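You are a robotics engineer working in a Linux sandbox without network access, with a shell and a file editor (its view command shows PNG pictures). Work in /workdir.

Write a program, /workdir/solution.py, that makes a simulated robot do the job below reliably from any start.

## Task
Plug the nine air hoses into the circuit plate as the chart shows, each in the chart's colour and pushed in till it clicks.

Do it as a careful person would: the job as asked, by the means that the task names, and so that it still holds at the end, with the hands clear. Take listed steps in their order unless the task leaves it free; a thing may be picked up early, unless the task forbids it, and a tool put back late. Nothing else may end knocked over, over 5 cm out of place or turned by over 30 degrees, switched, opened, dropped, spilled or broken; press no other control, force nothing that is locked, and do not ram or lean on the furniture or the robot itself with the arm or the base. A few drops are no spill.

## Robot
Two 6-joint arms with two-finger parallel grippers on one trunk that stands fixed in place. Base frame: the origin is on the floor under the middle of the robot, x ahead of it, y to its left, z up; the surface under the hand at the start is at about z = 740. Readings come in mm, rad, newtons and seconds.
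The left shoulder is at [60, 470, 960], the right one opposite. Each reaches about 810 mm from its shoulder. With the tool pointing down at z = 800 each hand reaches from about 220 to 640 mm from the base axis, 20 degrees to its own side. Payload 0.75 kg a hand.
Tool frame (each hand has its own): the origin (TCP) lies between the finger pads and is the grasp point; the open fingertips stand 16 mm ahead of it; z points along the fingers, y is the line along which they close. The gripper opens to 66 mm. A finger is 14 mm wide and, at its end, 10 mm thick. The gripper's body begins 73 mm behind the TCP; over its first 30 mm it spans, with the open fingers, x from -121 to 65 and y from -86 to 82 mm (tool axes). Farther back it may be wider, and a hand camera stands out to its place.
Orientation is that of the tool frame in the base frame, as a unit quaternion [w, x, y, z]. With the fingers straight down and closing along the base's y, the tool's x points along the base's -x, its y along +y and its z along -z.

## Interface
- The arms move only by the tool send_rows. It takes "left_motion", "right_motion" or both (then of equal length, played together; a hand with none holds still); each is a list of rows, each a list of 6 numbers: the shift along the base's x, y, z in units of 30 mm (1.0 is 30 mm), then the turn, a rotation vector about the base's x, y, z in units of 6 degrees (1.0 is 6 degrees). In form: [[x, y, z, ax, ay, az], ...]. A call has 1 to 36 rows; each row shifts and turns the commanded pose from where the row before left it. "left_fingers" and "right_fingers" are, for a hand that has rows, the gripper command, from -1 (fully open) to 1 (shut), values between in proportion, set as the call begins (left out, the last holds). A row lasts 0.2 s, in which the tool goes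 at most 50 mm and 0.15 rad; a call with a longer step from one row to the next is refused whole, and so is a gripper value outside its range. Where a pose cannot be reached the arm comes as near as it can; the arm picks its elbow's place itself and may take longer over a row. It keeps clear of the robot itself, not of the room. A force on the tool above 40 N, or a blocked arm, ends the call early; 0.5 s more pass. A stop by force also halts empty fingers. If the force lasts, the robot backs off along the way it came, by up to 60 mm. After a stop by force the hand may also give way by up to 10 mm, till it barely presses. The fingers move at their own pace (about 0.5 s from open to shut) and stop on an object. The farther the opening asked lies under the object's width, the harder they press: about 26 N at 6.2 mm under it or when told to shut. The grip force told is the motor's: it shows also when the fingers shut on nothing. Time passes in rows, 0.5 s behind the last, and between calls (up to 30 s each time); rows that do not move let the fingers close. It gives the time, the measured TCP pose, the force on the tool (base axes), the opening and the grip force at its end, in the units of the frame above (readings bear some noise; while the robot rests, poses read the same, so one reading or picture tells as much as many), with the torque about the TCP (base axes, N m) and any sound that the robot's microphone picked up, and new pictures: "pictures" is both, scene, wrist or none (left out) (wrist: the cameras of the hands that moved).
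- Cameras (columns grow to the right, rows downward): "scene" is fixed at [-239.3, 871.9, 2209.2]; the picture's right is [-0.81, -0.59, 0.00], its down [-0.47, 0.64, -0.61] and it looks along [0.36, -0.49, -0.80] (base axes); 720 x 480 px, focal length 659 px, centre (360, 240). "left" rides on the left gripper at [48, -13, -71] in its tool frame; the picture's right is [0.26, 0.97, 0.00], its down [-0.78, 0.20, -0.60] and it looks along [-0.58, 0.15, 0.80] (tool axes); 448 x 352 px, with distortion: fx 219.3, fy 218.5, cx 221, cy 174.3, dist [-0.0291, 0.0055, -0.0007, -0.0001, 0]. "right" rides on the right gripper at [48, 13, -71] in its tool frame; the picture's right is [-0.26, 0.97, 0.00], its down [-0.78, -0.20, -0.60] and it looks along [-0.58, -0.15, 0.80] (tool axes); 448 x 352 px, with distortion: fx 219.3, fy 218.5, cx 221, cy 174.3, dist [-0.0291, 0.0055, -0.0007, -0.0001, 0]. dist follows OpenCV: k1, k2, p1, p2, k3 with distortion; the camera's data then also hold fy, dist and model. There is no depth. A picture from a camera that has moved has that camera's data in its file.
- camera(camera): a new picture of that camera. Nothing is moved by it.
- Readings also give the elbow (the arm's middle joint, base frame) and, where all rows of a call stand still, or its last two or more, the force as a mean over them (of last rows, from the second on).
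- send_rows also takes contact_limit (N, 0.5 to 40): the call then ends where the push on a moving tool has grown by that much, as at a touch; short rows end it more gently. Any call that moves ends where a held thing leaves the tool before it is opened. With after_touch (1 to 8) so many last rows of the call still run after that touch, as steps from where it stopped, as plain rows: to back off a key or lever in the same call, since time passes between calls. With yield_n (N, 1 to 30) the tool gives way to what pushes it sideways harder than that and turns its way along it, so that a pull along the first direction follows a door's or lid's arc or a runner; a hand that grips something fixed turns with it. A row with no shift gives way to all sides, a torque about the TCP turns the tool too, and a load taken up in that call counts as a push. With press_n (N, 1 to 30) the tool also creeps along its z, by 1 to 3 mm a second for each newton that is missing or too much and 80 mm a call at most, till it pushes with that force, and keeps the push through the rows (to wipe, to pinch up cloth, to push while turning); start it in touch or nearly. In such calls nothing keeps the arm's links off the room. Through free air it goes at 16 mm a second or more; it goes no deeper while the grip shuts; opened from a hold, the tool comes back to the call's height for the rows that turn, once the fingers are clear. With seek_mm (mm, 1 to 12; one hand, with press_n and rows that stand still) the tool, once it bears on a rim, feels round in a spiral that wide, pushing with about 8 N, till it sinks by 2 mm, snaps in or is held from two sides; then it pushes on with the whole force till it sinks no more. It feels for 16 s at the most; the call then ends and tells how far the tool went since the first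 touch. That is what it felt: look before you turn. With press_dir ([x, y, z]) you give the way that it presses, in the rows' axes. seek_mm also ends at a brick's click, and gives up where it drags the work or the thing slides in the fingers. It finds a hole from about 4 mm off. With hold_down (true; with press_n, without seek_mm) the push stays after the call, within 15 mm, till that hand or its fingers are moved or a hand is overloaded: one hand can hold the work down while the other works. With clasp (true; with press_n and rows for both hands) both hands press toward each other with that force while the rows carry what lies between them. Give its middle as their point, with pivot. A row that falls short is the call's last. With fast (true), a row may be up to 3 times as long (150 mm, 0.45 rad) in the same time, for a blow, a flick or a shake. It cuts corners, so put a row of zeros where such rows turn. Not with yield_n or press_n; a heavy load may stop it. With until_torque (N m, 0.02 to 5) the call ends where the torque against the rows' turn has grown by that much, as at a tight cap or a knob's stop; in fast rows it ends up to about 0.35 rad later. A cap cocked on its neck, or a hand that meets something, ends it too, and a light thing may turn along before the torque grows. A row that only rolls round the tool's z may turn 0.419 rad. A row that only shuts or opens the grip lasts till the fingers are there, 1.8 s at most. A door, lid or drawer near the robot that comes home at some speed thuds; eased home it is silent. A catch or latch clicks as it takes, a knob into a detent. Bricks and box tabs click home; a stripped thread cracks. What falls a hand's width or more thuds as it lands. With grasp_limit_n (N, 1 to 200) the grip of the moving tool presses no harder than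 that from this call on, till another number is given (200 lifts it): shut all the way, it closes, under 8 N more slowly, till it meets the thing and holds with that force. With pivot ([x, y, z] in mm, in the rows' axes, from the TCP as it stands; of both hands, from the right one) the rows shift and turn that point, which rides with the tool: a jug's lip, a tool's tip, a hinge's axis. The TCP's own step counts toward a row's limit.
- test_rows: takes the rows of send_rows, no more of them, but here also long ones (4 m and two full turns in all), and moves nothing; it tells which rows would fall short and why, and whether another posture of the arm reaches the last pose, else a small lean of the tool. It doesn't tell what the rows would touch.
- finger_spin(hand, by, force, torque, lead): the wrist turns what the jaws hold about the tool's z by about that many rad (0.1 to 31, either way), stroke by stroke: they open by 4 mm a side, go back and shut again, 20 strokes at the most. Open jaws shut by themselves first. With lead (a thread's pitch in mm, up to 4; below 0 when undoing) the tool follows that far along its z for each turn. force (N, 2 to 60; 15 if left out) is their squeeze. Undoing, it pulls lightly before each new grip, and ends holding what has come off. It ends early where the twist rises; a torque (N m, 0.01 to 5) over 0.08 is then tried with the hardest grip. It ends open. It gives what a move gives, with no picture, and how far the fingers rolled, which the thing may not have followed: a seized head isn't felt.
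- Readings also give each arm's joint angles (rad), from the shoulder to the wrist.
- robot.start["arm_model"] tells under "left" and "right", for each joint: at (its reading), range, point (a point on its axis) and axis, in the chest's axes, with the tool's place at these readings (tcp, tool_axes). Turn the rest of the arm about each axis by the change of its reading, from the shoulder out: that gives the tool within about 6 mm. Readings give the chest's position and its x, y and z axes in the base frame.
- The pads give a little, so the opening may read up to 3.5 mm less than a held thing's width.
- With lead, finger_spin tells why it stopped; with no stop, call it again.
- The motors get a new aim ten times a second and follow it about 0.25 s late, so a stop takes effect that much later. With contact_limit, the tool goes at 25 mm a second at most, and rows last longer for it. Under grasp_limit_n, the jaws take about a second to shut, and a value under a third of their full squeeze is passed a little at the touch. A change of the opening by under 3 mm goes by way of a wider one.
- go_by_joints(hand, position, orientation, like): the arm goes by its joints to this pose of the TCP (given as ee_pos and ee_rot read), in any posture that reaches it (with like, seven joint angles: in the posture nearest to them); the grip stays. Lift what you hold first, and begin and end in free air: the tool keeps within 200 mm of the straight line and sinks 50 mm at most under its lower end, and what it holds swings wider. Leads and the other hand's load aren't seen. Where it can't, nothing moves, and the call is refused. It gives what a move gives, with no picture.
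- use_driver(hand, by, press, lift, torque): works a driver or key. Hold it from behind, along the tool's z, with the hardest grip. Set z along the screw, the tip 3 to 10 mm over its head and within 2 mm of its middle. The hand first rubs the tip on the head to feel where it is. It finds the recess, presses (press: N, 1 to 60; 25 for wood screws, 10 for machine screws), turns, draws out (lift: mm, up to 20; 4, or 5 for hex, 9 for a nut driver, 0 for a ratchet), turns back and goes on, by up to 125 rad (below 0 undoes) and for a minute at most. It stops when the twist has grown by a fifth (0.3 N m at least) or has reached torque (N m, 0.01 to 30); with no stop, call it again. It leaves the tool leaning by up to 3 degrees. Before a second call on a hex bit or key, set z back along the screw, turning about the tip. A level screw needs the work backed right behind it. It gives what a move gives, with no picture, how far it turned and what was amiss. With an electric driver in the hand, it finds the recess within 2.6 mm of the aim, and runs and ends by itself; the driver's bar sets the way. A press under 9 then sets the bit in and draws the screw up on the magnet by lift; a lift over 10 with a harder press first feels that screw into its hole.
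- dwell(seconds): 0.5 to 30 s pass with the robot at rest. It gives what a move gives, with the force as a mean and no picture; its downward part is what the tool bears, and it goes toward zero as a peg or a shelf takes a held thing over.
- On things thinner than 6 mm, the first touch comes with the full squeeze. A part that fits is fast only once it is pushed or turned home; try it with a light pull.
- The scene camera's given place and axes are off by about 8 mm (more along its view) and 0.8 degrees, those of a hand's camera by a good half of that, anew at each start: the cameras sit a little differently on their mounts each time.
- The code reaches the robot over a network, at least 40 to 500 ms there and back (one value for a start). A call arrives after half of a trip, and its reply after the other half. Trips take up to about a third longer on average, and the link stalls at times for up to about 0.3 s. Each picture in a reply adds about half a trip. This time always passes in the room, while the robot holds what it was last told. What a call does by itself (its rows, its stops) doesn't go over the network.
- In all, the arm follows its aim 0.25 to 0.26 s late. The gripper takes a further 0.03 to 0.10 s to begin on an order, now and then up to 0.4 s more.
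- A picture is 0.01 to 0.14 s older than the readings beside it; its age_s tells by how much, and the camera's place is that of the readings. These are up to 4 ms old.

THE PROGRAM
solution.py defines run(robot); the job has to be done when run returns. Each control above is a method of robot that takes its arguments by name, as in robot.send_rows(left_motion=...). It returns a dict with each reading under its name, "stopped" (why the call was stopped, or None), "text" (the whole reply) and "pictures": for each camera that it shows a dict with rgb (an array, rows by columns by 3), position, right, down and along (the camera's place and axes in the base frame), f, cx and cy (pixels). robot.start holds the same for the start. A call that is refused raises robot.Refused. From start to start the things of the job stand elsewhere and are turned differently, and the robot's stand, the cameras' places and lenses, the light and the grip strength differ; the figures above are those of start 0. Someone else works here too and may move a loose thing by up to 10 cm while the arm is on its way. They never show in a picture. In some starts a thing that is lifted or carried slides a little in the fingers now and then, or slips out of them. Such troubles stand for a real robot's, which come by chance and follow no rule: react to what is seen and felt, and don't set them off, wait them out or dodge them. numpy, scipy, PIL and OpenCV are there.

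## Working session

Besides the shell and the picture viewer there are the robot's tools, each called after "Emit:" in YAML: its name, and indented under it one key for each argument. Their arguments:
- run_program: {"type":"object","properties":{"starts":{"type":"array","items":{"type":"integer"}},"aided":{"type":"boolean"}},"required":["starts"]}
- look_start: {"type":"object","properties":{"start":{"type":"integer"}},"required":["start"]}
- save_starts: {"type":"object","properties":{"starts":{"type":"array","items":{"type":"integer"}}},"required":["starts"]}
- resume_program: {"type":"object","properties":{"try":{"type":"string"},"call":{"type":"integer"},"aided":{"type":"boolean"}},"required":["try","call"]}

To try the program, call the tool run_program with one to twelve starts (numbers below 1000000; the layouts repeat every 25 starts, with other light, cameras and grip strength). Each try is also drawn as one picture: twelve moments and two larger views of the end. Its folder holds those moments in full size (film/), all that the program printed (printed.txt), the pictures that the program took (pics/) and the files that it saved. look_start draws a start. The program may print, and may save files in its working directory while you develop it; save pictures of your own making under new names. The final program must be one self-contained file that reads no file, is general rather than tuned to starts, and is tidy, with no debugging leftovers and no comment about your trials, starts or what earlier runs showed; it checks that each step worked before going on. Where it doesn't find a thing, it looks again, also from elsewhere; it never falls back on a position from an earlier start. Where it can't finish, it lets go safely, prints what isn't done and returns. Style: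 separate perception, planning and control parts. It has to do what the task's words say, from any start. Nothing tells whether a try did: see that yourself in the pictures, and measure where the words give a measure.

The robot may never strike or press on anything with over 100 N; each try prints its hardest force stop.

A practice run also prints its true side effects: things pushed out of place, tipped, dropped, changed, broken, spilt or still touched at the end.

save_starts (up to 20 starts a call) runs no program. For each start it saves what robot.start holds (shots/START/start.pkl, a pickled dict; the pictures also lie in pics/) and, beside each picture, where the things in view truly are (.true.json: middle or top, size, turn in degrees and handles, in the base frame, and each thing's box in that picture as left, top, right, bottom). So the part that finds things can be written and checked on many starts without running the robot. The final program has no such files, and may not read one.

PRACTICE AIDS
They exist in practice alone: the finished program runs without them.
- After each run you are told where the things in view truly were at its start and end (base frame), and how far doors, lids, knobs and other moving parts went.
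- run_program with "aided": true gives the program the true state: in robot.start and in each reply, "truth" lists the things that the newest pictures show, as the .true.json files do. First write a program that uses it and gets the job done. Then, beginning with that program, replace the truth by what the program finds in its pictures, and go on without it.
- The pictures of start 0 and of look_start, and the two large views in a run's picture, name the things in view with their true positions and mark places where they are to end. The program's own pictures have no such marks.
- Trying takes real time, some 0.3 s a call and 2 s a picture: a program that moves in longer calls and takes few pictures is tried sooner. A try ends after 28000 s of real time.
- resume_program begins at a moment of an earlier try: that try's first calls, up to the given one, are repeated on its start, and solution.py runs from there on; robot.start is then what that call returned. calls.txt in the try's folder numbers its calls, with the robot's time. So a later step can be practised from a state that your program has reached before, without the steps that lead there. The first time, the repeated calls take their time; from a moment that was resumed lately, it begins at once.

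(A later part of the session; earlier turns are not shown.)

Emit:
run_program:
  starts: [0,8,18,4]

```text
start 0: the program ran to its end; ended at 553 s after 331 calls; force stops 0; side effects: air yellow2 b is still touched; air red3 hose is still touched; picture: runs/018_start0/film.png
truly, at the start (base frame, mm): air hose middle [443.0, 358.0, 743.0]; hose plug middle [298.0, 351.0, 747.0], turned -87.0 degrees; hose plug middle [588.0, 365.0, 747.0], turned -87.0 degrees; air hose middle [397.0, 312.0, 743.0]; hose plug middle [252.0, 307.0, 747.0], turned -88.0 degrees; hose plug middle [542.0, 316.0, 747.0], turned -88.0 degrees; air hose middle [457.0, 256.0, 743.0]; hose plug middle [315.0, 284.0, 747.0], turned -101.0 degrees; hose plug middle [600.0, 228.0, 747.0], turned -101.0 degrees; air hose middle [395.0, 214.0, 743.0]; hose plug middle [275.0, 211.0, 747.0], turned -89.0 degrees; hose plug middle [515.0, 217.0, 747.0], turned -89.0 degrees; air hose middle [395.0, 175.0, 743.0]; hose plug middle [274.0, 176.0, 747.0], turned -90.0 degrees; hose plug middle [515.0, 175.0, 747.0], turned -90.0 degrees; air hose middle [363.0, -332.0, 743.0]
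truly, at the end (base frame, mm): air hose middle [443.0, 358.0, 743.0]; hose plug middle [298.0, 351.0, 747.0], turned -87.0 degrees; hose plug middle [588.0, 365.0, 747.0], turned -87.0 degrees; air hose middle [397.0, 312.0, 743.0]; hose plug middle [542.0, 316.0, 747.0], turned -88.0 degrees; air hose middle [457.0, 256.0, 743.0]; hose plug middle [315.0, 284.0, 747.0], turned -101.0 degrees; hose plug middle [600.0, 228.0, 747.0], turned -101.0 degrees; air hose middle [404.0, -166.0, 869.0]; hose plug middle [400.0, -197.0, 805.0], turned -27.0 degrees; hose plug middle [375.0, -135.0, 805.0], turned 63.0 degrees; air hose middle [379.0, 174.0, 774.0]; hose plug middle [266.0, 175.0, 747.0], turned -94.0 degrees; hose plug middle [491.0, 177.0, 813.0], turned -90.0 degrees; air hose middle [455.0, -97.0, 858.0]; hose plug middle [404.0, -94.0, 805.0], turned 162.0 degrees
TROUBLE 141 the right arm cannot reach [ 421. -331. 1157.]
TROUBLE 196 the right arm cannot reach [ 415. -394. 1157.]
TROUBLE 331 the left arm cannot reach [ 459.  172. 1157.]

start 8: the program ran to its end; ended at 307 s after 183 calls; force stops 0; side effects: air red4 b is still touched; air red4 hose is still touched; picture: runs/018_start8/film.png
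truly, at the start (base frame, mm): air hose middle [547.0, 321.0, 743.0]; hose plug middle [402.0, 328.0, 747.0], turned -93.0 degrees; hose plug middle [692.0, 313.0, 747.0], turned -93.0 degrees; air hose middle [501.0, 274.0, 743.0]; hose plug middle [356.0, 290.0, 747.0], turned -96.0 degrees; hose plug middle [645.0, 258.0, 747.0], turned -96.0 degrees; air hose middle [490.0, 232.0, 743.0]; hose plug middle [346.0, 246.0, 747.0], turned -96.0 degrees; hose plug middle [635.0, 218.0, 747.0], turned -96.0 degrees; air hose middle [464.0, 198.0, 743.0]; hose plug middle [344.0, 212.0, 747.0], turned -97.0 degrees; hose plug middle [583.0, 184.0, 747.0], turned -97.0 degrees; air hose middle [460.0, 145.0, 743.0]; hose plug middle [340.0, 153.0, 747.0], turned -94.0 degrees; hose plug middle [580.0, 137.0, 747.0], turned -94.0 degrees; air hose middle [452.0, -356.0, 743.0]
truly, at the end (base frame, mm): air hose middle [547.0, 321.0, 743.0]; hose plug middle [402.0, 328.0, 747.0], turned -93.0 degrees; hose plug middle [692.0, 313.0, 747.0], turned -93.0 degrees; air hose middle [501.0, 274.0, 743.0]; hose plug middle [356.0, 290.0, 747.0], turned -96.0 degrees; hose plug middle [645.0, 258.0, 747.0], turned -96.0 degrees; air hose middle [490.0, 232.0, 743.0]; hose plug middle [346.0, 246.0, 747.0], turned -96.0 degrees; hose plug middle [635.0, 218.0, 747.0], turned -96.0 degrees; air hose middle [464.0, 198.0, 743.0]; hose plug middle [344.0, 212.0, 747.0], turned -97.0 degrees; hose plug middle [583.0, 184.0, 747.0], turned -97.0 degrees; air hose middle [460.0, 145.0, 743.0]; hose plug middle [340.0, 153.0, 747.0], turned -94.0 degrees; hose plug middle [580.0, 137.0, 747.0], turned -94.0 degrees; air hose middle [452.0, -356.0, 743.0]
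TROUBLE 126 the hanging plug is not in view
TROUBLE 166 the right arm cannot reach [ 660. -521. 1157.]
TROUBLE 183 the plug has shifted in the fingers

start 18: the program ran to its end; ended at 147 s after 69 calls; force stops 0; side effects: air red2 b is still touched; picture: runs/018_start18/film.png
truly, at the start (base frame, mm): air hose middle [590.0, 353.0, 743.0]; hose plug middle [468.0, 430.0, 747.0], turned -124.0 degrees; hose plug middle [726.0, 317.0, 747.0], turned -85.0 degrees; air hose middle [484.0, 356.0, 744.0]; hose plug middle [345.0, 316.0, 747.0], turned -76.0 degrees; hose plug middle [625.0, 388.0, 747.0], turned -83.0 degrees; air hose middle [548.0, 250.0, 744.0]; hose plug middle [405.0, 278.0, 747.0], turned -97.0 degrees; hose plug middle [692.0, 238.0, 747.0], turned -87.0 degrees; air hose middle [513.0, 256.0, 743.0]; hose plug middle [399.0, 219.0, 747.0], turned -78.0 degrees; hose plug middle [627.0, 290.0, 747.0], turned -79.0 degrees; air hose middle [465.0, 182.0, 743.0]; hose plug middle [346.0, 168.0, 747.0], turned -83.0 degrees; hose plug middle [585.0, 196.0, 747.0], turned -83.0 degrees; air hose middle [459.0, -311.0, 743.0]
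truly, at the end (base frame, mm): air hose middle [590.0, 353.0, 743.0]; hose plug middle [468.0, 430.0, 747.0], turned -124.0 degrees; hose plug middle [726.0, 317.0, 747.0], turned -85.0 degrees; air hose middle [484.0, 356.0, 744.0]; hose plug middle [345.0, 316.0, 747.0], turned -76.0 degrees; hose plug middle [625.0, 388.0, 747.0], turned -83.0 degrees; air hose middle [548.0, 250.0, 744.0]; hose plug middle [405.0, 278.0, 747.0], turned -97.0 degrees; hose plug middle [692.0, 238.0, 747.0], turned -87.0 degrees; air hose middle [513.0, 256.0, 743.0]; hose plug middle [399.0, 219.0, 747.0], turned -78.0 degrees; hose plug middle [627.0, 290.0, 747.0], turned -79.0 degrees; air hose middle [465.0, 182.0, 743.0]; hose plug middle [346.0, 168.0, 747.0], turned -83.0 degrees; hose plug middle [585.0, 196.0, 747.0], turned -83.0 degrees; air hose middle [459.0, -311.0, 743.0]
TROUBLE 59 the hanging plug is not in view
TROUBLE 64 the hanging plug is not in view
TROUBLE 69 the hanging plug is not in view

start 4: the program ran to its end; ended at 550 s after 291 calls; force stops 0; side effects: air yellow2 a is still touched; picture: runs/018_start4/film.png
truly, at the start (base frame, mm): air hose middle [574.0, 323.0, 743.0]; hose plug middle [434.0, 361.0, 747.0], turned -105.0 degrees; hose plug middle [714.0, 285.0, 747.0], turned -105.0 degrees; air hose middle [456.0, 305.0, 743.0]; hose plug middle [316.0, 347.0, 747.0], turned -107.0 degrees; hose plug middle [595.0, 263.0, 747.0], turned -107.0 degrees; air hose middle [458.0, 214.0, 743.0]; hose plug middle [313.0, 216.0, 747.0], turned -91.0 degrees; hose plug middle [604.0, 212.0, 747.0], turned -91.0 degrees; air hose middle [565.0, 165.0, 743.0]; hose plug middle [446.0, 152.0, 747.0], turned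 -83.0 degrees; hose plug middle [685.0, 179.0, 747.0], turned -83.0 degrees; air hose middle [444.0, 134.0, 743.0]; hose plug middle [324.0, 124.0, 747.0], turned -85.0 degrees; hose plug middle [564.0, 144.0, 747.0], turned -85.0 degrees; air hose middle [479.0, -399.0, 743.0]
truly, at the end (base frame, mm): air hose middle [574.0, 323.0, 743.0]; hose plug middle [434.0, 361.0, 747.0], turned -105.0 degrees; hose plug middle [714.0, 285.0, 747.0], turned -105.0 degrees; air hose middle [456.0, 305.0, 743.0]; hose plug middle [595.0, 263.0, 747.0], turned -107.0 degrees; air hose middle [458.0, 214.0, 743.0]; hose plug middle [313.0, 216.0, 747.0], turned -91.0 degrees; hose plug middle [604.0, 212.0, 747.0], turned -91.0 degrees; hose plug middle [449.0, 152.0, 747.0], turned -86.0 degrees; hose plug middle [687.0, 179.0, 747.0], turned -84.0 degrees; air hose middle [427.0, -133.0, 1114.0]; hose plug middle [423.0, -193.0, 1152.0], turned 7.0 degrees; hose plug middle [427.0, -130.0, 1002.0], turned -3.0 degrees; air hose middle [506.0, -148.0, 853.0]; hose plug middle [517.0, -180.0, 805.0], turned -58.0 degrees; hose plug middle [453.0, -143.0, 806.0], turned -28.0 degrees
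TROUBLE 281 the hanging plug is not in view
TROUBLE 286 the hanging plug is not in view
TROUBLE 291 the hanging plug is not in view
```

```bash
cd /workdir; ls; ls src dev runs | head -120; wc -l src/*; cat dev/mk.sh dev/lg.sh
```

```text
__pycache__
dev
pics
runs
shots
solution.py
src
start0
v
dev:
D.pkl
ba.py
ba0.pkl
ba1.pkl
ba14.pkl
ba2.pkl
ba20.pkl
ba8.pkl
base.py
cal0.pkl
cal1.pkl
cal14.pkl
cal2.pkl
cal20.pkl
cal8.pkl
d_plan_old.py
e1.py
e2.py
e3.py
e4.py
e5.py
ed.py
err.py
err2.py
layouts.pkl
lg.sh
lib.py
mk.sh
mont.py
play.py
rec.py
t1.py
t10.py
t11.py
t12.py
t13.py
t14.py
t15.py
t16.py
t17.py
t18.py
t19.py
t2.py
t20.py
t21.py
t22.py
t23.py
t24.py
t25.py
t3.py
t4.py
t5.py
t6.py
t7.py
t8.py
t9.py
v1.py
v2.py
v3.py
v4.py
x1.py
x2.py
x3.py
x4.py
x5.py
x6.py
x7.py
x8.py

runs:
003_start0
004_start2
005_start2
006_start0
006_start1
006_start14
006_start2
006_start20
006_start8
007_start20
007_start8
008_start0
008_start8
009_start0
009_start8
010_start0
010_start8
011_start0
012_start0
013_start0
014_start0
014_start18
014_start8
015_start0
015_start8
016_start0
017_start8
018_start0
018_start18
018_start4
018_start8

src:
a_geometry.py
b_ports.py
c_plugs.py
d_plan.py
e_control.py
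f_job.py
  223 src/a_geometry.py
  284 src/b_ports.py
  189 src/c_plugs.py
  488 src/d_plan.py
  210 src/e_control.py
  335 src/f_job.py
 1729 total
#!/bin/bash
cd /workdir; (cat src/[a-z]_*.py dev/rec.py dev/$1.py; echo "RESUME=None;NH=9;MAXT=2"; echo "$2") > solution.py; python3 -m py_compile solution.py
#!/bin/bash
# brief log
grep -E "${2:-TROUBLE|SEATED|Traceback|Error|stopped|reach|heard.: .(pop|thud)|real}" /workdir/runs/$1/log.txt | cut -c1-${3:-170}
```

```bash
cd /workdir; cat src/a_geometry.py src/b_ports.py
```

```text
"""Plug nine air hoses into the pneumatic circuit plate.

Each hose is lifted by one plug and passed from hand to hand until both hands
hold a plug pin down. The plugs are then guided into their ports by the hand
cameras and pushed till they click. Lengths are in mm, angles in rad unless a
name says degrees, and places are in the robot's base frame.
"""
import itertools
from functools import cached_property, lru_cache

import cv2
import numpy as np
from scipy import ndimage

# =============================================================================
# The job and its parts
# =============================================================================

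# The chart: colour and the two ports of every hose.
CHART = [
    ('red', 'A2', 'C1'), ('red', 'B2', 'C2'), ('red', 'V2', 'B1'), ('red', 'V4', 'A1'),
    ('yellow', 'R2', 'V12'), ('yellow', 'S2', 'V14'),
    ('blue', 'P3', 'R1'), ('blue', 'P2', 'V1'), ('blue', 'P1', 'S1'),
]
# The mouths of the ports in the plate's own frame.
PORTS = {
    'V1': (0, 0), 'V14': (14, 64), 'V12': (14, -64), 'V4': (42, 24), 'V2': (42, -24),
    'P1': (-68, 42), 'P2': (-68, 0), 'P3': (-68, -42), 'S1': (-68, 133), 'S2': (-23, 133),
    'A2': (89, 175), 'A1': (89, 105), 'C1': (165, 173), 'C2': (165, 59),
    'B2': (107, 11), 'B1': (107, -59), 'R2': (38, -127), 'R1': (38, -171),
}
PORT_NAMES = list(PORTS)
PORT_LAYOUT = np.array([PORTS[name] + (0,) for name in PORT_NAMES], float)
TABLE_Z = 740.0
PORT_HEIGHT = 52.5          # of a port's mouth over the table
HOSE_LENGTH = {'red': 200.0, 'yellow': 200.0, 'blue': 250.0}
BARREL_RADIUS = 6.75
BARREL_HALF = 13.5          # half the length of a plug's coloured barrel
PIN_LENGTH = 9.0
FERRULE_LENGTH = 8.5

# =============================================================================
# Geometry and kinematics
# =============================================================================

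HANDS = ('left', 'right')
OTHER = {'left': 'right', 'right': 'left'}
SIDE = {'left': 1.0, 'right': -1.0}
UP = np.array([0.0, 0.0, 1.0])
SHOULDER = {hand: np.array([60.0, 470.0 * SIDE[hand], 960.0]) for hand in HANDS}
UPPER_ARM = np.array([59.55, 0.0, 300.0])
FOREARM = 300.0
WRIST_TO_TCP = 199.8
JOINT_LOW = np.array([-3.054, -1.815, 0.035, -3.054, -1.833, -3.054])
JOINT_HIGH = np.array([3.054, 1.222, 3.107, 3.054, 2.199, 3.054])
FINGERS_DOWN = np.diag([-1.0, 1.0, -1.0])
FINGERTIP = 16.0            # ahead of the TCP
FINGER_HALF = 7.0           # half a fingertip's width


def norm(v):
    return float(np.linalg.norm(v))


def unit(v):
    return np.asarray(v, float) / max(norm(v), 1e-9)


def angle_between(a, b):
    return float(np.arccos(np.clip(unit(a) @ unit(b), -1, 1)))


def heading(v):
    return float(np.arctan2(v[1], v[0]))


def wrap(angle):
    return (angle + np.pi) % (2 * np.pi) - np.pi


def perpendiculars(axis):
    first = unit(np.cross(axis, np.eye(3)[np.argmin(np.abs(axis))]))
    return first, np.cross(axis, first)


def rotation(vector):
    return cv2.Rodrigues(np.array(vector, float))[0]


def rotation_vector(R):
    sine = np.array([R[2, 1] - R[1, 2], R[0, 2] - R[2, 0], R[1, 0] - R[0, 1]]) / 2
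    angle = np.arctan2(norm(sine), (np.trace(R) - 1) / 2)
    return unit(sine) * angle if angle < 3.0 else cv2.Rodrigues(R)[0].ravel()


def about_y(angle):
    c, s = np.cos(angle), np.sin(angle)
    return np.array([[c, 0, s], [0, 1.0, 0], [-s, 0, c]])


def about_z(angle):
    c, s = np.cos(angle), np.sin(angle)
    return np.array([[c, -s, 0], [s, c, 0], [0, 0, 1.0]])


def from_quaternion(q):
    q = unit(q)
    return rotation(unit(q[1:]) * 2 * np.arctan2(norm(q[1:]), q[0]))


def to_quaternion(R):
    v = rotation_vector(R)
    return [float(c) for c in np.r_[np.cos(norm(v) / 2), np.sin(norm(v) / 2) * unit(v)]]


def leaning(azimuth, tilt):
    """Fingers pointing towards `azimuth`, `tilt` off straight down, the camera low."""
    return about_z(azimuth) @ about_y(-tilt) @ FINGERS_DOWN


class Pose:
    """A rigid frame: origin p and axes R."""

    def __init__(self, p, R):
        self.p = np.array(p, float)
        self.R = np.array(R, float)

    def __matmul__(self, other):
        return Pose(self.p + self.R @ other.p, self.R @ other.R)

    def inverse(self):
        return Pose(-self.R.T @ self.p, self.R.T)

    def to_world(self, points):
        return np.asarray(points, float) @ self.R.T + self.p

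    def to_local(self, points):
        return (np.asarray(points, float) - self.p) @ self.R

    def shifted(self, shift):
        return Pose(self.p + shift, self.R)

    def moved(self, step):
        """Shifted by step[:3] and turned about its origin by step[3:]."""
        return Pose(self.p + step[:3], rotation(step[3:]) @ self.R)

    def step_to(self, other):
        return np.r_[other.p - self.p, rotation_vector(other.R @ self.R.T)]


def arm_frames(hand, q):
    """The elbow's place, the wrist's place and the tool's pose at joint angles q."""
    sign = -SIDE[hand]
    upper = about_z(sign * q[0]) @ about_y(q[1])
    elbow = SHOULDER[hand] + upper @ UPPER_ARM
    fore = upper @ about_y(q[2])
    wrist = elbow + fore[:, 2] * FOREARM
    R = fore @ about_z(sign * q[3]) @ about_y(q[4]) @ about_z(sign * q[5])
    return elbow, wrist, Pose(wrist + R[:, 2] * WRIST_TO_TCP, R)


def forward(hand, q):
    return arm_frames(hand, q)[2]


def postures(hand, pose, margin=0.04):
    """All joint angles (elbow up) that put the tool at `pose`."""
    sign = -SIDE[hand]
    wrist = pose.p - pose.R[:, 2] * WRIST_TO_TCP - SHOULDER[hand]
    upper, offset = norm(UPPER_ARM), np.arctan2(UPPER_ARM[0], UPPER_ARM[2])
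    cosine = (wrist @ wrist - upper ** 2 - FOREARM ** 2) / (2 * upper * FOREARM)
    if abs(cosine) > 1:
        return []
    bend = np.arccos(cosine)
    waist = heading(wrist)
    shoulder = (np.arctan2(norm(wrist[:2]), wrist[2]) - offset
                - np.arctan2(FOREARM * np.sin(bend), upper + FOREARM * cosine))
    M = (about_z(waist) @ about_y(shoulder + bend + offset)).T @ pose.R
    found = []
    for flip in (1, -1):
        q = np.array([sign * waist, shoulder, bend + offset,
                      sign * np.arctan2(flip * M[1, 2], flip * M[0, 2]),
                      flip * np.arccos(np.clip(M[2, 2], -1, 1)),
                      sign * np.arctan2(flip * M[2, 1], -flip * M[2, 0])])
        if np.all(q > JOINT_LOW + margin) and np.all(q < JOINT_HIGH - margin):
            found.append(q)
    return found


def nearest_posture(hand, pose, like, margin=0.04):
    return min(postures(hand, pose, margin), key=lambda q: norm(q - like), default=None)


def derivative(function, x, steps):
    """Numerical Jacobian of a vector function."""
    value = function(x)
    return np.array([(function(x + step * e) - value) / step
                     for e, step in zip(np.eye(len(x)), np.broadcast_to(steps, len(x)))]).T


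def robust_fit(errors, spread, rounds=5, prior=None):
    """The step x, expected near 0 within `spread`, that makes most of errors(x) and all of prior(x) small."""
    spread = np.array(spread, float)
    x = np.zeros(len(spread))
    for _ in range(rounds):
        error, J = errors(x), derivative(errors, x, spread * 1e-4)
        weighted = J.T / (1 + (error / 2) ** 2)
        matrix, vector = weighted @ J + np.diag(spread ** -2), weighted @ error + x / spread ** 2
        if prior:
            J = derivative(prior, x, spread * 1e-4)
            matrix, vector = matrix + J.T @ J, vector + J.T @ prior(x)
        x -= np.linalg.solve(matrix, vector)
    return x


def arm_jacobian(hand, q):
    here = forward(hand, q)
    return derivative(lambda x: here.step_to(forward(hand, x)), q, 1e-5)


def joint_angles(reply, hand):
    return np.array(reply[hand + '_joint angles'], float)[[0, 1, 3, 4, 5, 6]]


# =============================================================================
# Perception: pictures, ports and self-calibration
# =============================================================================

TINTS = {'red': (2, 0.60), 'yellow': (47, 0.72), 'blue': (216, 0.55)}     # hue and saturation
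_TURN = np.linspace(0, 2 * np.pi, 24, endpoint=False)
CIRCLE = np.c_[np.cos(_TURN), np.sin(_TURN), np.zeros_like(_TURN)]


class Picture:
    """A hand camera's picture. `pose` is the best estimate of where it was taken."""

    def __init__(self, hand, data, joints):
        self.hand = hand
        self.joints = joints
        self.rgb = np.asarray(data['rgb'])
        self.size = np.array(self.rgb.shape[1::-1])
        self.focal = np.array([data['f'], data.get('fy', data['f'])], float)
        self.centre = np.array([data['cx'], data['cy']], float)
        self.distortion = np.array(data.get('dist', np.zeros(5)), float)
        axes = np.array([data['right'], data['down'], data['along']], float).T
        self.reported = Pose(data['position'], rotation(rotation_vector(axes)))
        self.pose = self.reported
        self._purity = {}

    def project(self, points, pose=None):
        local = (pose or self.pose).to_local(points)
        x, y = np.moveaxis(local[..., :2] / np.maximum(local[..., 2:], 1e-3), -1, 0)
        k1, k2, p1, p2, _ = self.distortion
        r2 = np.minimum(x * x + y * y, 4.0)
        radial = 1 + k1 * r2 + k2 * r2 * r2
        bent = np.stack([x * radial + 2 * p1 * x * y + p2 * (r2 + 2 * x * x),
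                         y * radial + 2 * p2 * x * y + p1 * (r2 + 2 * y * y)], -1)
        return bent * self.focal + self.centre

    def rays(self, pixels):
        """Directions through pixels, scaled to unit depth."""
        plain = (np.array(pixels, float).reshape(-1, 1, 2) - self.centre) / self.focal
        plain = cv2.undistortPoints(plain, np.eye(3), self.distortion).reshape(-1, 2)
        return np.c_[plain, np.ones(len(plain))] @ self.pose.R.T

    def on_level(self, pixels, z):
        rays = self.rays(pixels)
        return self.pose.p + rays * ((z - self.pose.p[2]) / np.minimum(rays[:, 2:], -1e-3))

    def depth(self, points):
        return self.pose.to_local(points)[..., 2]

    def shows(self, points, border=4):
        pixels = self.project(points)
        inside = np.all((pixels > border) & (pixels < self.size - 1 - border), axis=-1)
        return inside & (self.depth(points) > 30)

    @cached_property
    def colours(self):
        """The picture with its colour cast removed; most of the room is grey."""
        image = self.rgb.astype(np.float32)
        lit = image[::4, ::4].reshape(-1, 3)
        lit = lit[(lit.mean(1) > 45) & (lit.max(1) < 245)]
        if len(lit) < 100:
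            return image
        tint = lit / lit.mean(1, keepdims=True)
        spread = np.abs(tint - 1).max(1)
        grey = tint[spread <= max(0.2, np.percentile(spread, 10))]
        return image / np.median(grey, axis=0)

    @cached_property
    def brightness(self):
        return np.ascontiguousarray(self.colours[..., :2].mean(2))

    @cached_property
    def brass(self):
        return np.clip(self.brightness - self.colours[..., 2], 0, None)

    def purity(self, colour):
        """Per pixel, how much it has of a hose's colour: about 1 on it and 0 off it."""
        if colour not in self._purity:
            hue, saturation = TINTS[colour]
            top, bottom = self.colours.max(2), self.colours.min(2)
            hues = cv2.cvtColor(self.colours / 255, cv2.COLOR_RGB2HSV)[..., 0]
            off = np.abs((hues - hue + 180) % 360 - 180)
            self._purity[colour] = np.clip((top - bottom - 5) / (top + 5) / saturation, 0, 1) * np.clip(
                (24 - off) / 10, 0, 1)
        return self._purity[colour]


def sample(image, pixels):
    """Interpolated values of an image at an array of pixels."""
    flat = np.asarray(pixels, np.float32).reshape(-1, 1, 2)
    values = cv2.remap(image, flat, None, cv2.INTER_LINEAR, borderMode=cv2.BORDER_REPLICATE)
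    return values.reshape(np.shape(pixels)[:-1] + image.shape[2:])


def paint(shapes, centre, half):
    """Antialiased patch of convex shapes (pixel outlines with a value each)."""
    fine = 4
    patch = np.zeros(((2 * half + 1) * fine,) * 2, np.uint8)
    for outline, value in shapes:
        hull = cv2.convexHull(outline.astype(np.float32))[:, 0]
        corners = np.round(((hull - centre + half + 0.5) * fine - 0.5) * 16).astype(np.int32)
        cv2.fillConvexPoly(patch, corners, value, cv2.LINE_8, 4)
    return cv2.resize(patch.astype(np.float32) / 255, (2 * half + 1,) * 2, interpolation=cv2.INTER_AREA)


def match_template(image, template, weight, centre, radius):
    """Best weighted correlation within `radius` pixels of `centre`: pixel and score."""
    side = template.shape[0] + 2 * radius
    window = cv2.getRectSubPix(image, (side, side), (float(centre[0]), float(centre[1])))
    weight = weight / weight.sum()
    template = cv2.GaussianBlur(template, (0, 0), 0.8)
    template = template - (template * weight).sum()
    template /= np.sqrt((template * template * weight).sum()) + 1e-6

    def correlate(values, kernel):
        return cv2.matchTemplate(values, kernel.astype(np.float32), cv2.TM_CCORR)

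    variance = correlate(window * window, weight) - correlate(window, weight) ** 2
    score = correlate(window, template * weight) / np.sqrt(np.maximum(variance, 0) + 9)
    row, column = np.unravel_index(score.argmax(), score.shape)
    if not (0 < row < 2 * radius and 0 < column < 2 * radius):
        return np.array(centre), 0.0
    offset = [0.5 * (a - c) / (a - 2 * b + c - 1e-9)
              for a, b, c in (score[row, column - 1:column + 2], score[row - 1:row + 2, column])]
    return centre + np.array([column, row]) + offset - radius, float(score[row, column])


def find_port(picture, place, tolerance):
    """The pixel of the empty port expected within `tolerance` mm of `place`, or None."""
    sight = picture.pose.p - place
    if not picture.shows(place) or norm(sight) > 420 or unit(sight)[2] < 0.2:
        return None

    def ring(radius, height=0.0):
        return picture.project(place + radius * CIRCLE + height * UP)

    centre = picture.project(place)
    body = np.vstack([ring(8), ring(8, -6.5)])
    half = int(np.abs(body - centre).max() * 1.3 + 3)
    if half > 70:
        return None
    radius = int(tolerance * picture.focal[0] / picture.depth(place) + 2)
    collar, collar_score = match_template(
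        picture.brass, paint([(body, 200), (ring(8), 255), (ring(3.9, 0.3), 0)], centre, half),
        paint([(np.vstack([ring(10.5, 1.5), ring(10.5, -8)]), 255)], centre, half), centre, radius)
    if collar_score < 0.72:
        return None
    hole, hole_score = match_template(
        picture.brightness, paint([(ring(8), 255), (ring(3.2, 0.3), 0)], centre, half),
        paint([(ring(6), 255)], centre, half), collar, 3)
    return hole if hole_score > 0.6 and norm(hole - collar) < 1.8 else None


def guess_plate_poses(picture, port_z):
    """Likely poses of the plate, best first, from the brass spots in one picture."""
    mask = (picture.brass > np.maximum(14, 0.2 * picture.brightness)).astype(np.uint8)
    mask = cv2.morphologyEx(mask, cv2.MORPH_CLOSE, np.ones((3, 3), np.uint8))
    _, _, stats, centres = cv2.connectedComponentsWithStats(mask)
    if len(centres) < 5:
        return []
    spots = picture.on_level(centres[1:], port_z - 2)
    depth = picture.depth(spots)
    area = stats[1:, cv2.CC_STAT_AREA] * (depth / picture.focal[0]) ** 2
    keep = (area > 70) & (area < 600) & (depth < 450)
    spots, pixels = spots[keep], centres[1:][keep]
    guesses = {}
    for spot, port, yaw in itertools.product(spots, PORT_LAYOUT, np.radians(np.arange(-16, 17, 4))):
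        plate = Pose(spot - about_z(yaw) @ port, about_z(yaw))
        gaps = np.linalg.norm(plate.to_world(PORT_LAYOUT)[:, None] - spots, axis=2)
        close = np.flatnonzero(gaps.min(1) < 14)
        if len(close) >= 5:
            guesses[tuple(close), tuple(gaps.argmin(1)[close])] = plate
    poses = []
    for ports, matches in sorted(guesses, key=lambda pairs: -len(pairs[0]))[:8]:
        plate, layout = guesses[ports, matches], PORT_LAYOUT[list(ports)] - 2 * UP
        step = robust_fit(lambda x: (picture.project(plate.moved(x).to_world(layout))
                                     - pixels[list(matches)]).ravel() / 2, [25] * 3 + [0.1] * 3)
        poses.append(plate.moved(step))
    return poses


def find_ports(picture, plate, tolerance, skip=()):
    """Pixels of the empty ports, by their index in the layout."""
    pixels = {index: find_port(picture, place, tolerance)
              for index, place in enumerate(plate.to_world(PORT_LAYOUT)) if PORT_NAMES[index] not in skip}
    return {index: pixel for index, pixel in pixels.items() if pixel is not None}


class Calibration:
    """Estimates the plate's pose, the joints' zero errors and the cameras' seats from the ports."""

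    ARM = {'left': 4, 'right': 16}      # where an arm's 6 joint and 6 seat values begin
    ARM_SPREAD = [0.012, 0.012, 0.012, 0.04, 0.03, 0.04, 3.0, 3.0, 5.0, 0.007, 0.007, 0.007]
    SPREAD = np.array([300.0, 300.0, 1.0, 0.2] + ARM_SPREAD * 2)
    MEAN = np.r_[400.0, -80.0, TABLE_Z + PORT_HEIGHT, np.zeros(25)]
    VIEW_NOISE = np.array([0.5] * 3 + [0.002] * 3)
    PIXEL_NOISE = 0.35

    def __init__(self):
        self.values = self.MEAN.copy()
        self.sightings = []
        self.terms = []

    def plate(self, values=None):
        values = self.values if values is None else values
        return Pose(values[:3], about_z(values[3]))

    def port(self, name):
        return self.plate().to_world(PORT_LAYOUT[PORT_NAMES.index(name)])

    def joint_errors(self, hand):
        return self.values[self.ARM[hand]:][:6]

    def correction(self, hand, joints, values=None):
        """The rigid motion from where the readings put the hand to where it is."""
        errors = (self.values if values is None else values)[self.ARM[hand]:][:6]
        return forward(hand, joints + errors) @ forward(hand, joints).inverse()

    def camera_pose(self, picture, values=None):
        values = self.values if values is None else values
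        seat = values[self.ARM[picture.hand] + 6:][:6]
        return (self.correction(picture.hand, picture.joints, values) @ picture.reported
                @ Pose(seat[:3], rotation(seat[3:])))

    def search(self, picture):
        """Learn from a picture without knowing where the plate is. True if it was found."""
        picture.pose = self.camera_pose(picture)
        options = [find_ports(picture, plate, 5) for plate in guess_plate_poses(picture, self.values[2])]
        found = max(options, key=len, default={})
        if len(found) < 6:
            return False
        self.sightings.append((picture, found))
        self.refit()
        return True

    def learn(self, picture, tolerance=5, skip=()):
        """Learn from the ports that a picture shows near their expected places."""
        picture.pose = self.camera_pose(picture)
        found = find_ports(picture, self.plate(), tolerance, skip)
        if len(found) >= 2:
            self.sightings.append((picture, found))
            self.terms.append(self._linearise(picture, found))
            self._solve()
            picture.pose = self.camera_pose(picture)
        return found

    def port_as_seen(self, picture, name, skip=()):
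        """A port's place in the frame of one picture, and whether the picture shows the port empty."""
        found = find_ports(picture, self.plate(), 3, skip)
        if not found:
            return self.port(name), False
        places, seen = self.plate().to_world(PORT_LAYOUT[list(found)]), np.array(list(found.values()))
        step = robust_fit(lambda x: (picture.project(places, picture.pose.moved(x)) - seen).ravel() / self.PIXEL_NOISE,
                          self.VIEW_NOISE * 1.5, 3)
        place = picture.pose.to_world(picture.pose.moved(step).to_local(self.port(name)))
        return place, PORT_NAMES.index(name) in found

    def refit(self):
        for _ in range(4):
            self.terms = [self._linearise(*sighting) for sighting in self.sightings]
            self._solve()

    def _linearise(self, picture, found):
        layout, seen = PORT_LAYOUT[list(found)], np.array(list(found.values())).ravel()

        def pixels(x):
            camera = self.camera_pose(picture, x[:-6]).moved(x[-6:])
            return picture.project(self.plate(x).to_world(layout), camera).ravel()

        x = np.r_[self.values, np.zeros(6)]
        slopes = derivative(pixels, x, 1e-5)
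        J, view = slopes[:, :-6], slopes[:, -6:] * self.VIEW_NOISE
        error = seen - pixels(x)
        loose = view * 100
        stray = error - loose @ np.linalg.solve(loose.T @ loose + np.eye(6), loose.T @ error)
        noise = self.PIXEL_NOISE ** 2 + np.maximum(np.abs(stray) - 0.5, 0) ** 2 * 4
        weight = np.linalg.inv(view @ view.T + np.diag(noise))
        return J.T @ weight @ J, J.T @ weight @ (error + J @ self.values)

    def _solve(self):
        matrix = np.diag(self.SPREAD ** -2) + sum(term[0] for term in self.terms)
        vector = self.MEAN * self.SPREAD ** -2 + sum(term[1] for term in self.terms)
        self.values = np.linalg.solve(matrix, vector)
```

```bash
cd /workdir; cat src/c_plugs.py
```

```text
# =============================================================================
# Perception: plugs and hoses
# =============================================================================

# The barrel's outline as (place along the axis, radius); the pin is at the positive end.
BARREL_PROFILE = [(-BARREL_HALF, BARREL_RADIUS - 2.1), (2.2 - BARREL_HALF, BARREL_RADIUS),
                  (BARREL_HALF - 1.3, BARREL_RADIUS), (BARREL_HALF, BARREL_RADIUS - 1.3)]


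class Plug:
    """The middle of a plug's barrel and the direction in which its pin points."""

    def __init__(self, centre, axis, quality=0.0):
        self.centre = np.array(centre, float)
        self.axis = unit(axis)
        self.quality = quality      # the share of its outline that the pictures bear out

    def point(self, along):
        return self.centre + np.multiply.outer(along, self.axis)

    @property
    def tip(self):
        return self.point(BARREL_HALF + PIN_LENGTH)

    @property
    def tail(self):
        return self.point(-BARREL_HALF - FERRULE_LENGTH)

    def carried(self, pose):
        """The same plug, given in the frame `pose`, in that frame's parent."""
        return Plug(pose.to_world(self.centre), pose.R @ self.axis, self.quality)

    def reversed(self):
        return Plug(self.centre, -self.axis, self.quality)

    def surface(self):
        across = CIRCLE[:, :2] @ np.array(perpendiculars(self.axis))
        return np.vstack([self.point(along) + radius * across for along, radius in BARREL_PROFILE])


def outline(picture, plug, count=48):
    """Evenly spread points of the barrel's silhouette and their outward normals in the picture."""
    points = plug.surface()
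    hull = cv2.convexHull(picture.project(points).astype(np.float32), returnPoints=False)[:, 0]
    points = points[np.r_[hull, hull[0]]]
    pixels = picture.project(points)
    run = np.r_[0, np.cumsum(np.linalg.norm(np.diff(pixels, axis=0), axis=1))]
    marks = (np.arange(count) + 0.5) * run[-1] / count
    spread = np.stack([np.interp(marks, run, coordinate) for coordinate in points.T], 1)
    tangents = np.diff(pixels, axis=0)[np.clip(np.searchsorted(run, marks) - 1, 0, len(hull) - 1)]
    normals = tangents[:, ::-1] * [1, -1] / (np.linalg.norm(tangents, axis=1, keepdims=True) + 1e-9)
    outward = np.sign(np.sum(normals * (picture.project(spread) - pixels.mean(0)), axis=1))
    return spread, normals * outward[:, None]


def find_edges(picture, colour, pixels, normals, reach):
    """How far along each normal the colour ends; NaN where it does not within `reach` pixels."""
    offsets = np.arange(-reach - 3, reach + 3.1, 0.5)
    lines = pixels[:, None] + offsets[None, :, None] * normals[:, None]
    purity, colours = sample(picture.purity(colour), lines), sample(picture.colours, lines)
    drop = (purity[:, :-12] + purity[:, 3:-9] - purity[:, 9:-3] - purity[:, 12:]) / 2
    best = np.argmax(drop - 0.25 * (offsets[6:-6] / reach) ** 2, axis=1)
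    rows = np.arange(len(pixels))
    window = colours[rows[:, None], best[:, None] + np.arange(1, 12)]
    contrast = window[:, 0] - window[:, -1]
    strength = np.sum(contrast ** 2, axis=1)
    inside = np.einsum('nkc,nc->nk', window - window[:, -1:], contrast) / (strength[:, None] + 1e-6)
    edge = offsets[best + 1] + 0.5 * (np.clip(inside, 0, 1).sum(1) - 0.5)
    seen = (drop[rows, best] > 0.3) & (strength > 12 ** 2) & np.all((pixels > 2) & (pixels < picture.size - 3), 1)
    return np.where(seen, edge, np.nan)


def fit_plug(pictures, colour, guess, prior, reach=6):
    """Fit the barrel's silhouette to the pictures. prior(plug) lists errors in standard deviations."""
    plug = guess
    for span in (reach, reach, 4, 3, 3):
        edges = []
        for picture in pictures:
            points, normals = outline(picture, plug)
            pixels = picture.project(points)
            offsets = find_edges(picture, colour, pixels, normals, span)
            seen = np.isfinite(offsets)
            edges.append((picture, points[seen] - plug.centre, normals[seen],
                          (pixels + offsets[:, None] * normals)[seen]))
        turns = np.array(perpendiculars(plug.axis))

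        def moved(x):
            return Plug(plug.centre + x[:3], rotation(x[3:] @ turns) @ plug.axis)

        def misfit(x):
            turn = rotation(x[3:] @ turns)
            return np.concatenate([np.sum((picture.project(plug.centre + x[:3] + arms @ turn.T) - found) * normals, 1)
                                   for picture, arms, normals, found in edges])

        step = robust_fit(lambda x: misfit(x) / (span / 6), [8, 8, 8, 0.3, 0.3], 3, lambda x: prior(moved(x)))
        agreeing = np.sum(np.abs(misfit(step)) < 1.0)
        plug = moved(step)
    plug.quality = agreeing / (48 * len(pictures))
    return plug


def barrel_blobs(picture, colour):
    """Thick patches of a hose's colour: centre pixel, long direction, width and length in pixels."""
    mask = (cv2.GaussianBlur(picture.purity(colour), (0, 0), 0.7) > 0.55).astype(np.uint8)
    mask = ndimage.binary_fill_holes(mask, np.ones((3, 3))) & (
        cv2.morphologyEx(mask, cv2.MORPH_CLOSE, np.ones((5, 5), np.uint8)) > 0)
    thickness = cv2.distanceTransform(mask.astype(np.uint8), cv2.DIST_L2, cv2.DIST_MASK_PRECISE)
    unclaimed, blobs = thickness.copy(), []
    while unclaimed.max() > 2.2 and len(blobs) < 30:
        row, column = np.unravel_index(unclaimed.argmax(), unclaimed.shape)
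        radius = float(unclaimed[row, column])
        labels, _ = ndimage.label(unclaimed > 0.62 * radius, np.ones((3, 3)))
        core = labels == labels[row, column]
        body = cv2.distanceTransform((~core).astype(np.uint8), cv2.DIST_L2, 5) < 0.62 * radius + 0.5
        unclaimed[cv2.dilate(body.astype(np.uint8), np.ones((3, 3), np.uint8)) > 0] = 0
        pixels = np.argwhere(body & mask)[:, ::-1].astype(float)
        variances, directions = np.linalg.eigh(np.cov(pixels.T))
        blobs.append((pixels.mean(0), directions[:, 1], 2 * radius - 0.5, np.sqrt(12 * variances[1])))
    return blobs


def hose_evidence(picture, colour, plug):
    """How clearly a hose of the colour leaves the plug's tail, from 0 to 1."""
    across = unit(np.cross(plug.axis, plug.centre - picture.pose.p))
    fans = [plug.tail + np.outer(np.arange(3, 16, 2), unit(slant * across - plug.axis))
            for slant in np.linspace(-0.5, 0.5, 9)]
    return float(sample(picture.purity(colour), picture.project(np.array(fans))).mean(1).max())


def pin_forward(picture, colour, plug):
    return max((plug, plug.reversed()), key=lambda option: hose_evidence(picture, colour, option))


def lying_prior(plug):
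    return np.array([(plug.centre[2] - TABLE_Z - BARREL_RADIUS - 0.5) / 1.5, plug.axis[2] / 0.05])


def lying_plugs(picture, colour):
    """The plugs of a colour that lie on the table."""
    plugs = []
    for pixel, direction, width, length in barrel_blobs(picture, colour):
        centre, ahead = picture.on_level([pixel, pixel + direction], TABLE_Z + BARREL_RADIUS)
        size = width * picture.depth(centre) / picture.focal[0] / (2 * BARREL_RADIUS)
        if 0.7 < size < 1.4 and length > 1.1 * width:
            plug = fit_plug([picture], colour, Plug(centre, ahead - centre), lying_prior, 4)
            plug = fit_plug([picture], colour, pin_forward(picture, colour, plug), lying_prior, 3)
            if plug.quality > 0.6 and picture.shows(plug.point(np.array([-BARREL_HALF, BARREL_HALF]))).all():
                plugs.append(plug)
    return plugs


def hanging_prior(plug):
    return plug.axis[:2] / 0.025


def hanging_plugs(picture, colour):
    """The plugs of a colour that could be hanging in the air, placed by their apparent size."""
    plugs = []
    for pixel, direction, width, length in barrel_blobs(picture, colour):
        if width > 7 and length < 2.8 * width:
            ray, ahead = picture.rays([pixel, pixel + direction])
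            centre = picture.pose.p + ray * 2 * BARREL_RADIUS * picture.focal[0] / width * np.sqrt(norm(ray))
            edge_on = unit(np.cross(ray, ahead))
            axis = edge_on[2] * edge_on - UP if length > 1.3 * width else -UP
            plug = fit_plug([picture], colour, Plug(centre, axis), hanging_prior)
            if plug.quality > 0.5:
                plugs.append(plug)
    return plugs


def held_plug(picture, colour, tool, expected):
    """The plug between the fingers, in the tool's frame, fitted from where it is expected there.

    The picture says little about a tilt towards the camera, so only a large one is believed.
    """
    def fit(start, axis, spread):
        def prior(plug):
            local = plug.carried(tool.inverse())
            return np.r_[local.centre[1] / 0.7, local.axis[1] / 0.02,
                         (local.centre - start.centre)[[0, 2]] / 3, np.cross(local.axis, axis)[1] / spread]

        return fit_plug([picture], colour, start.carried(tool), prior).carried(tool.inverse())

    free = fit(expected, expected.axis, 0.1)
    if norm(free.tip - expected.tip) > 2:
        free = fit(free, free.axis, 0.1)
    tilt = np.cross(expected.axis, free.axis)[1]
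    return fit(free, about_y(tilt ** 3 / (tilt ** 2 + 0.1 ** 2)) @ expected.axis, 0.008)
```

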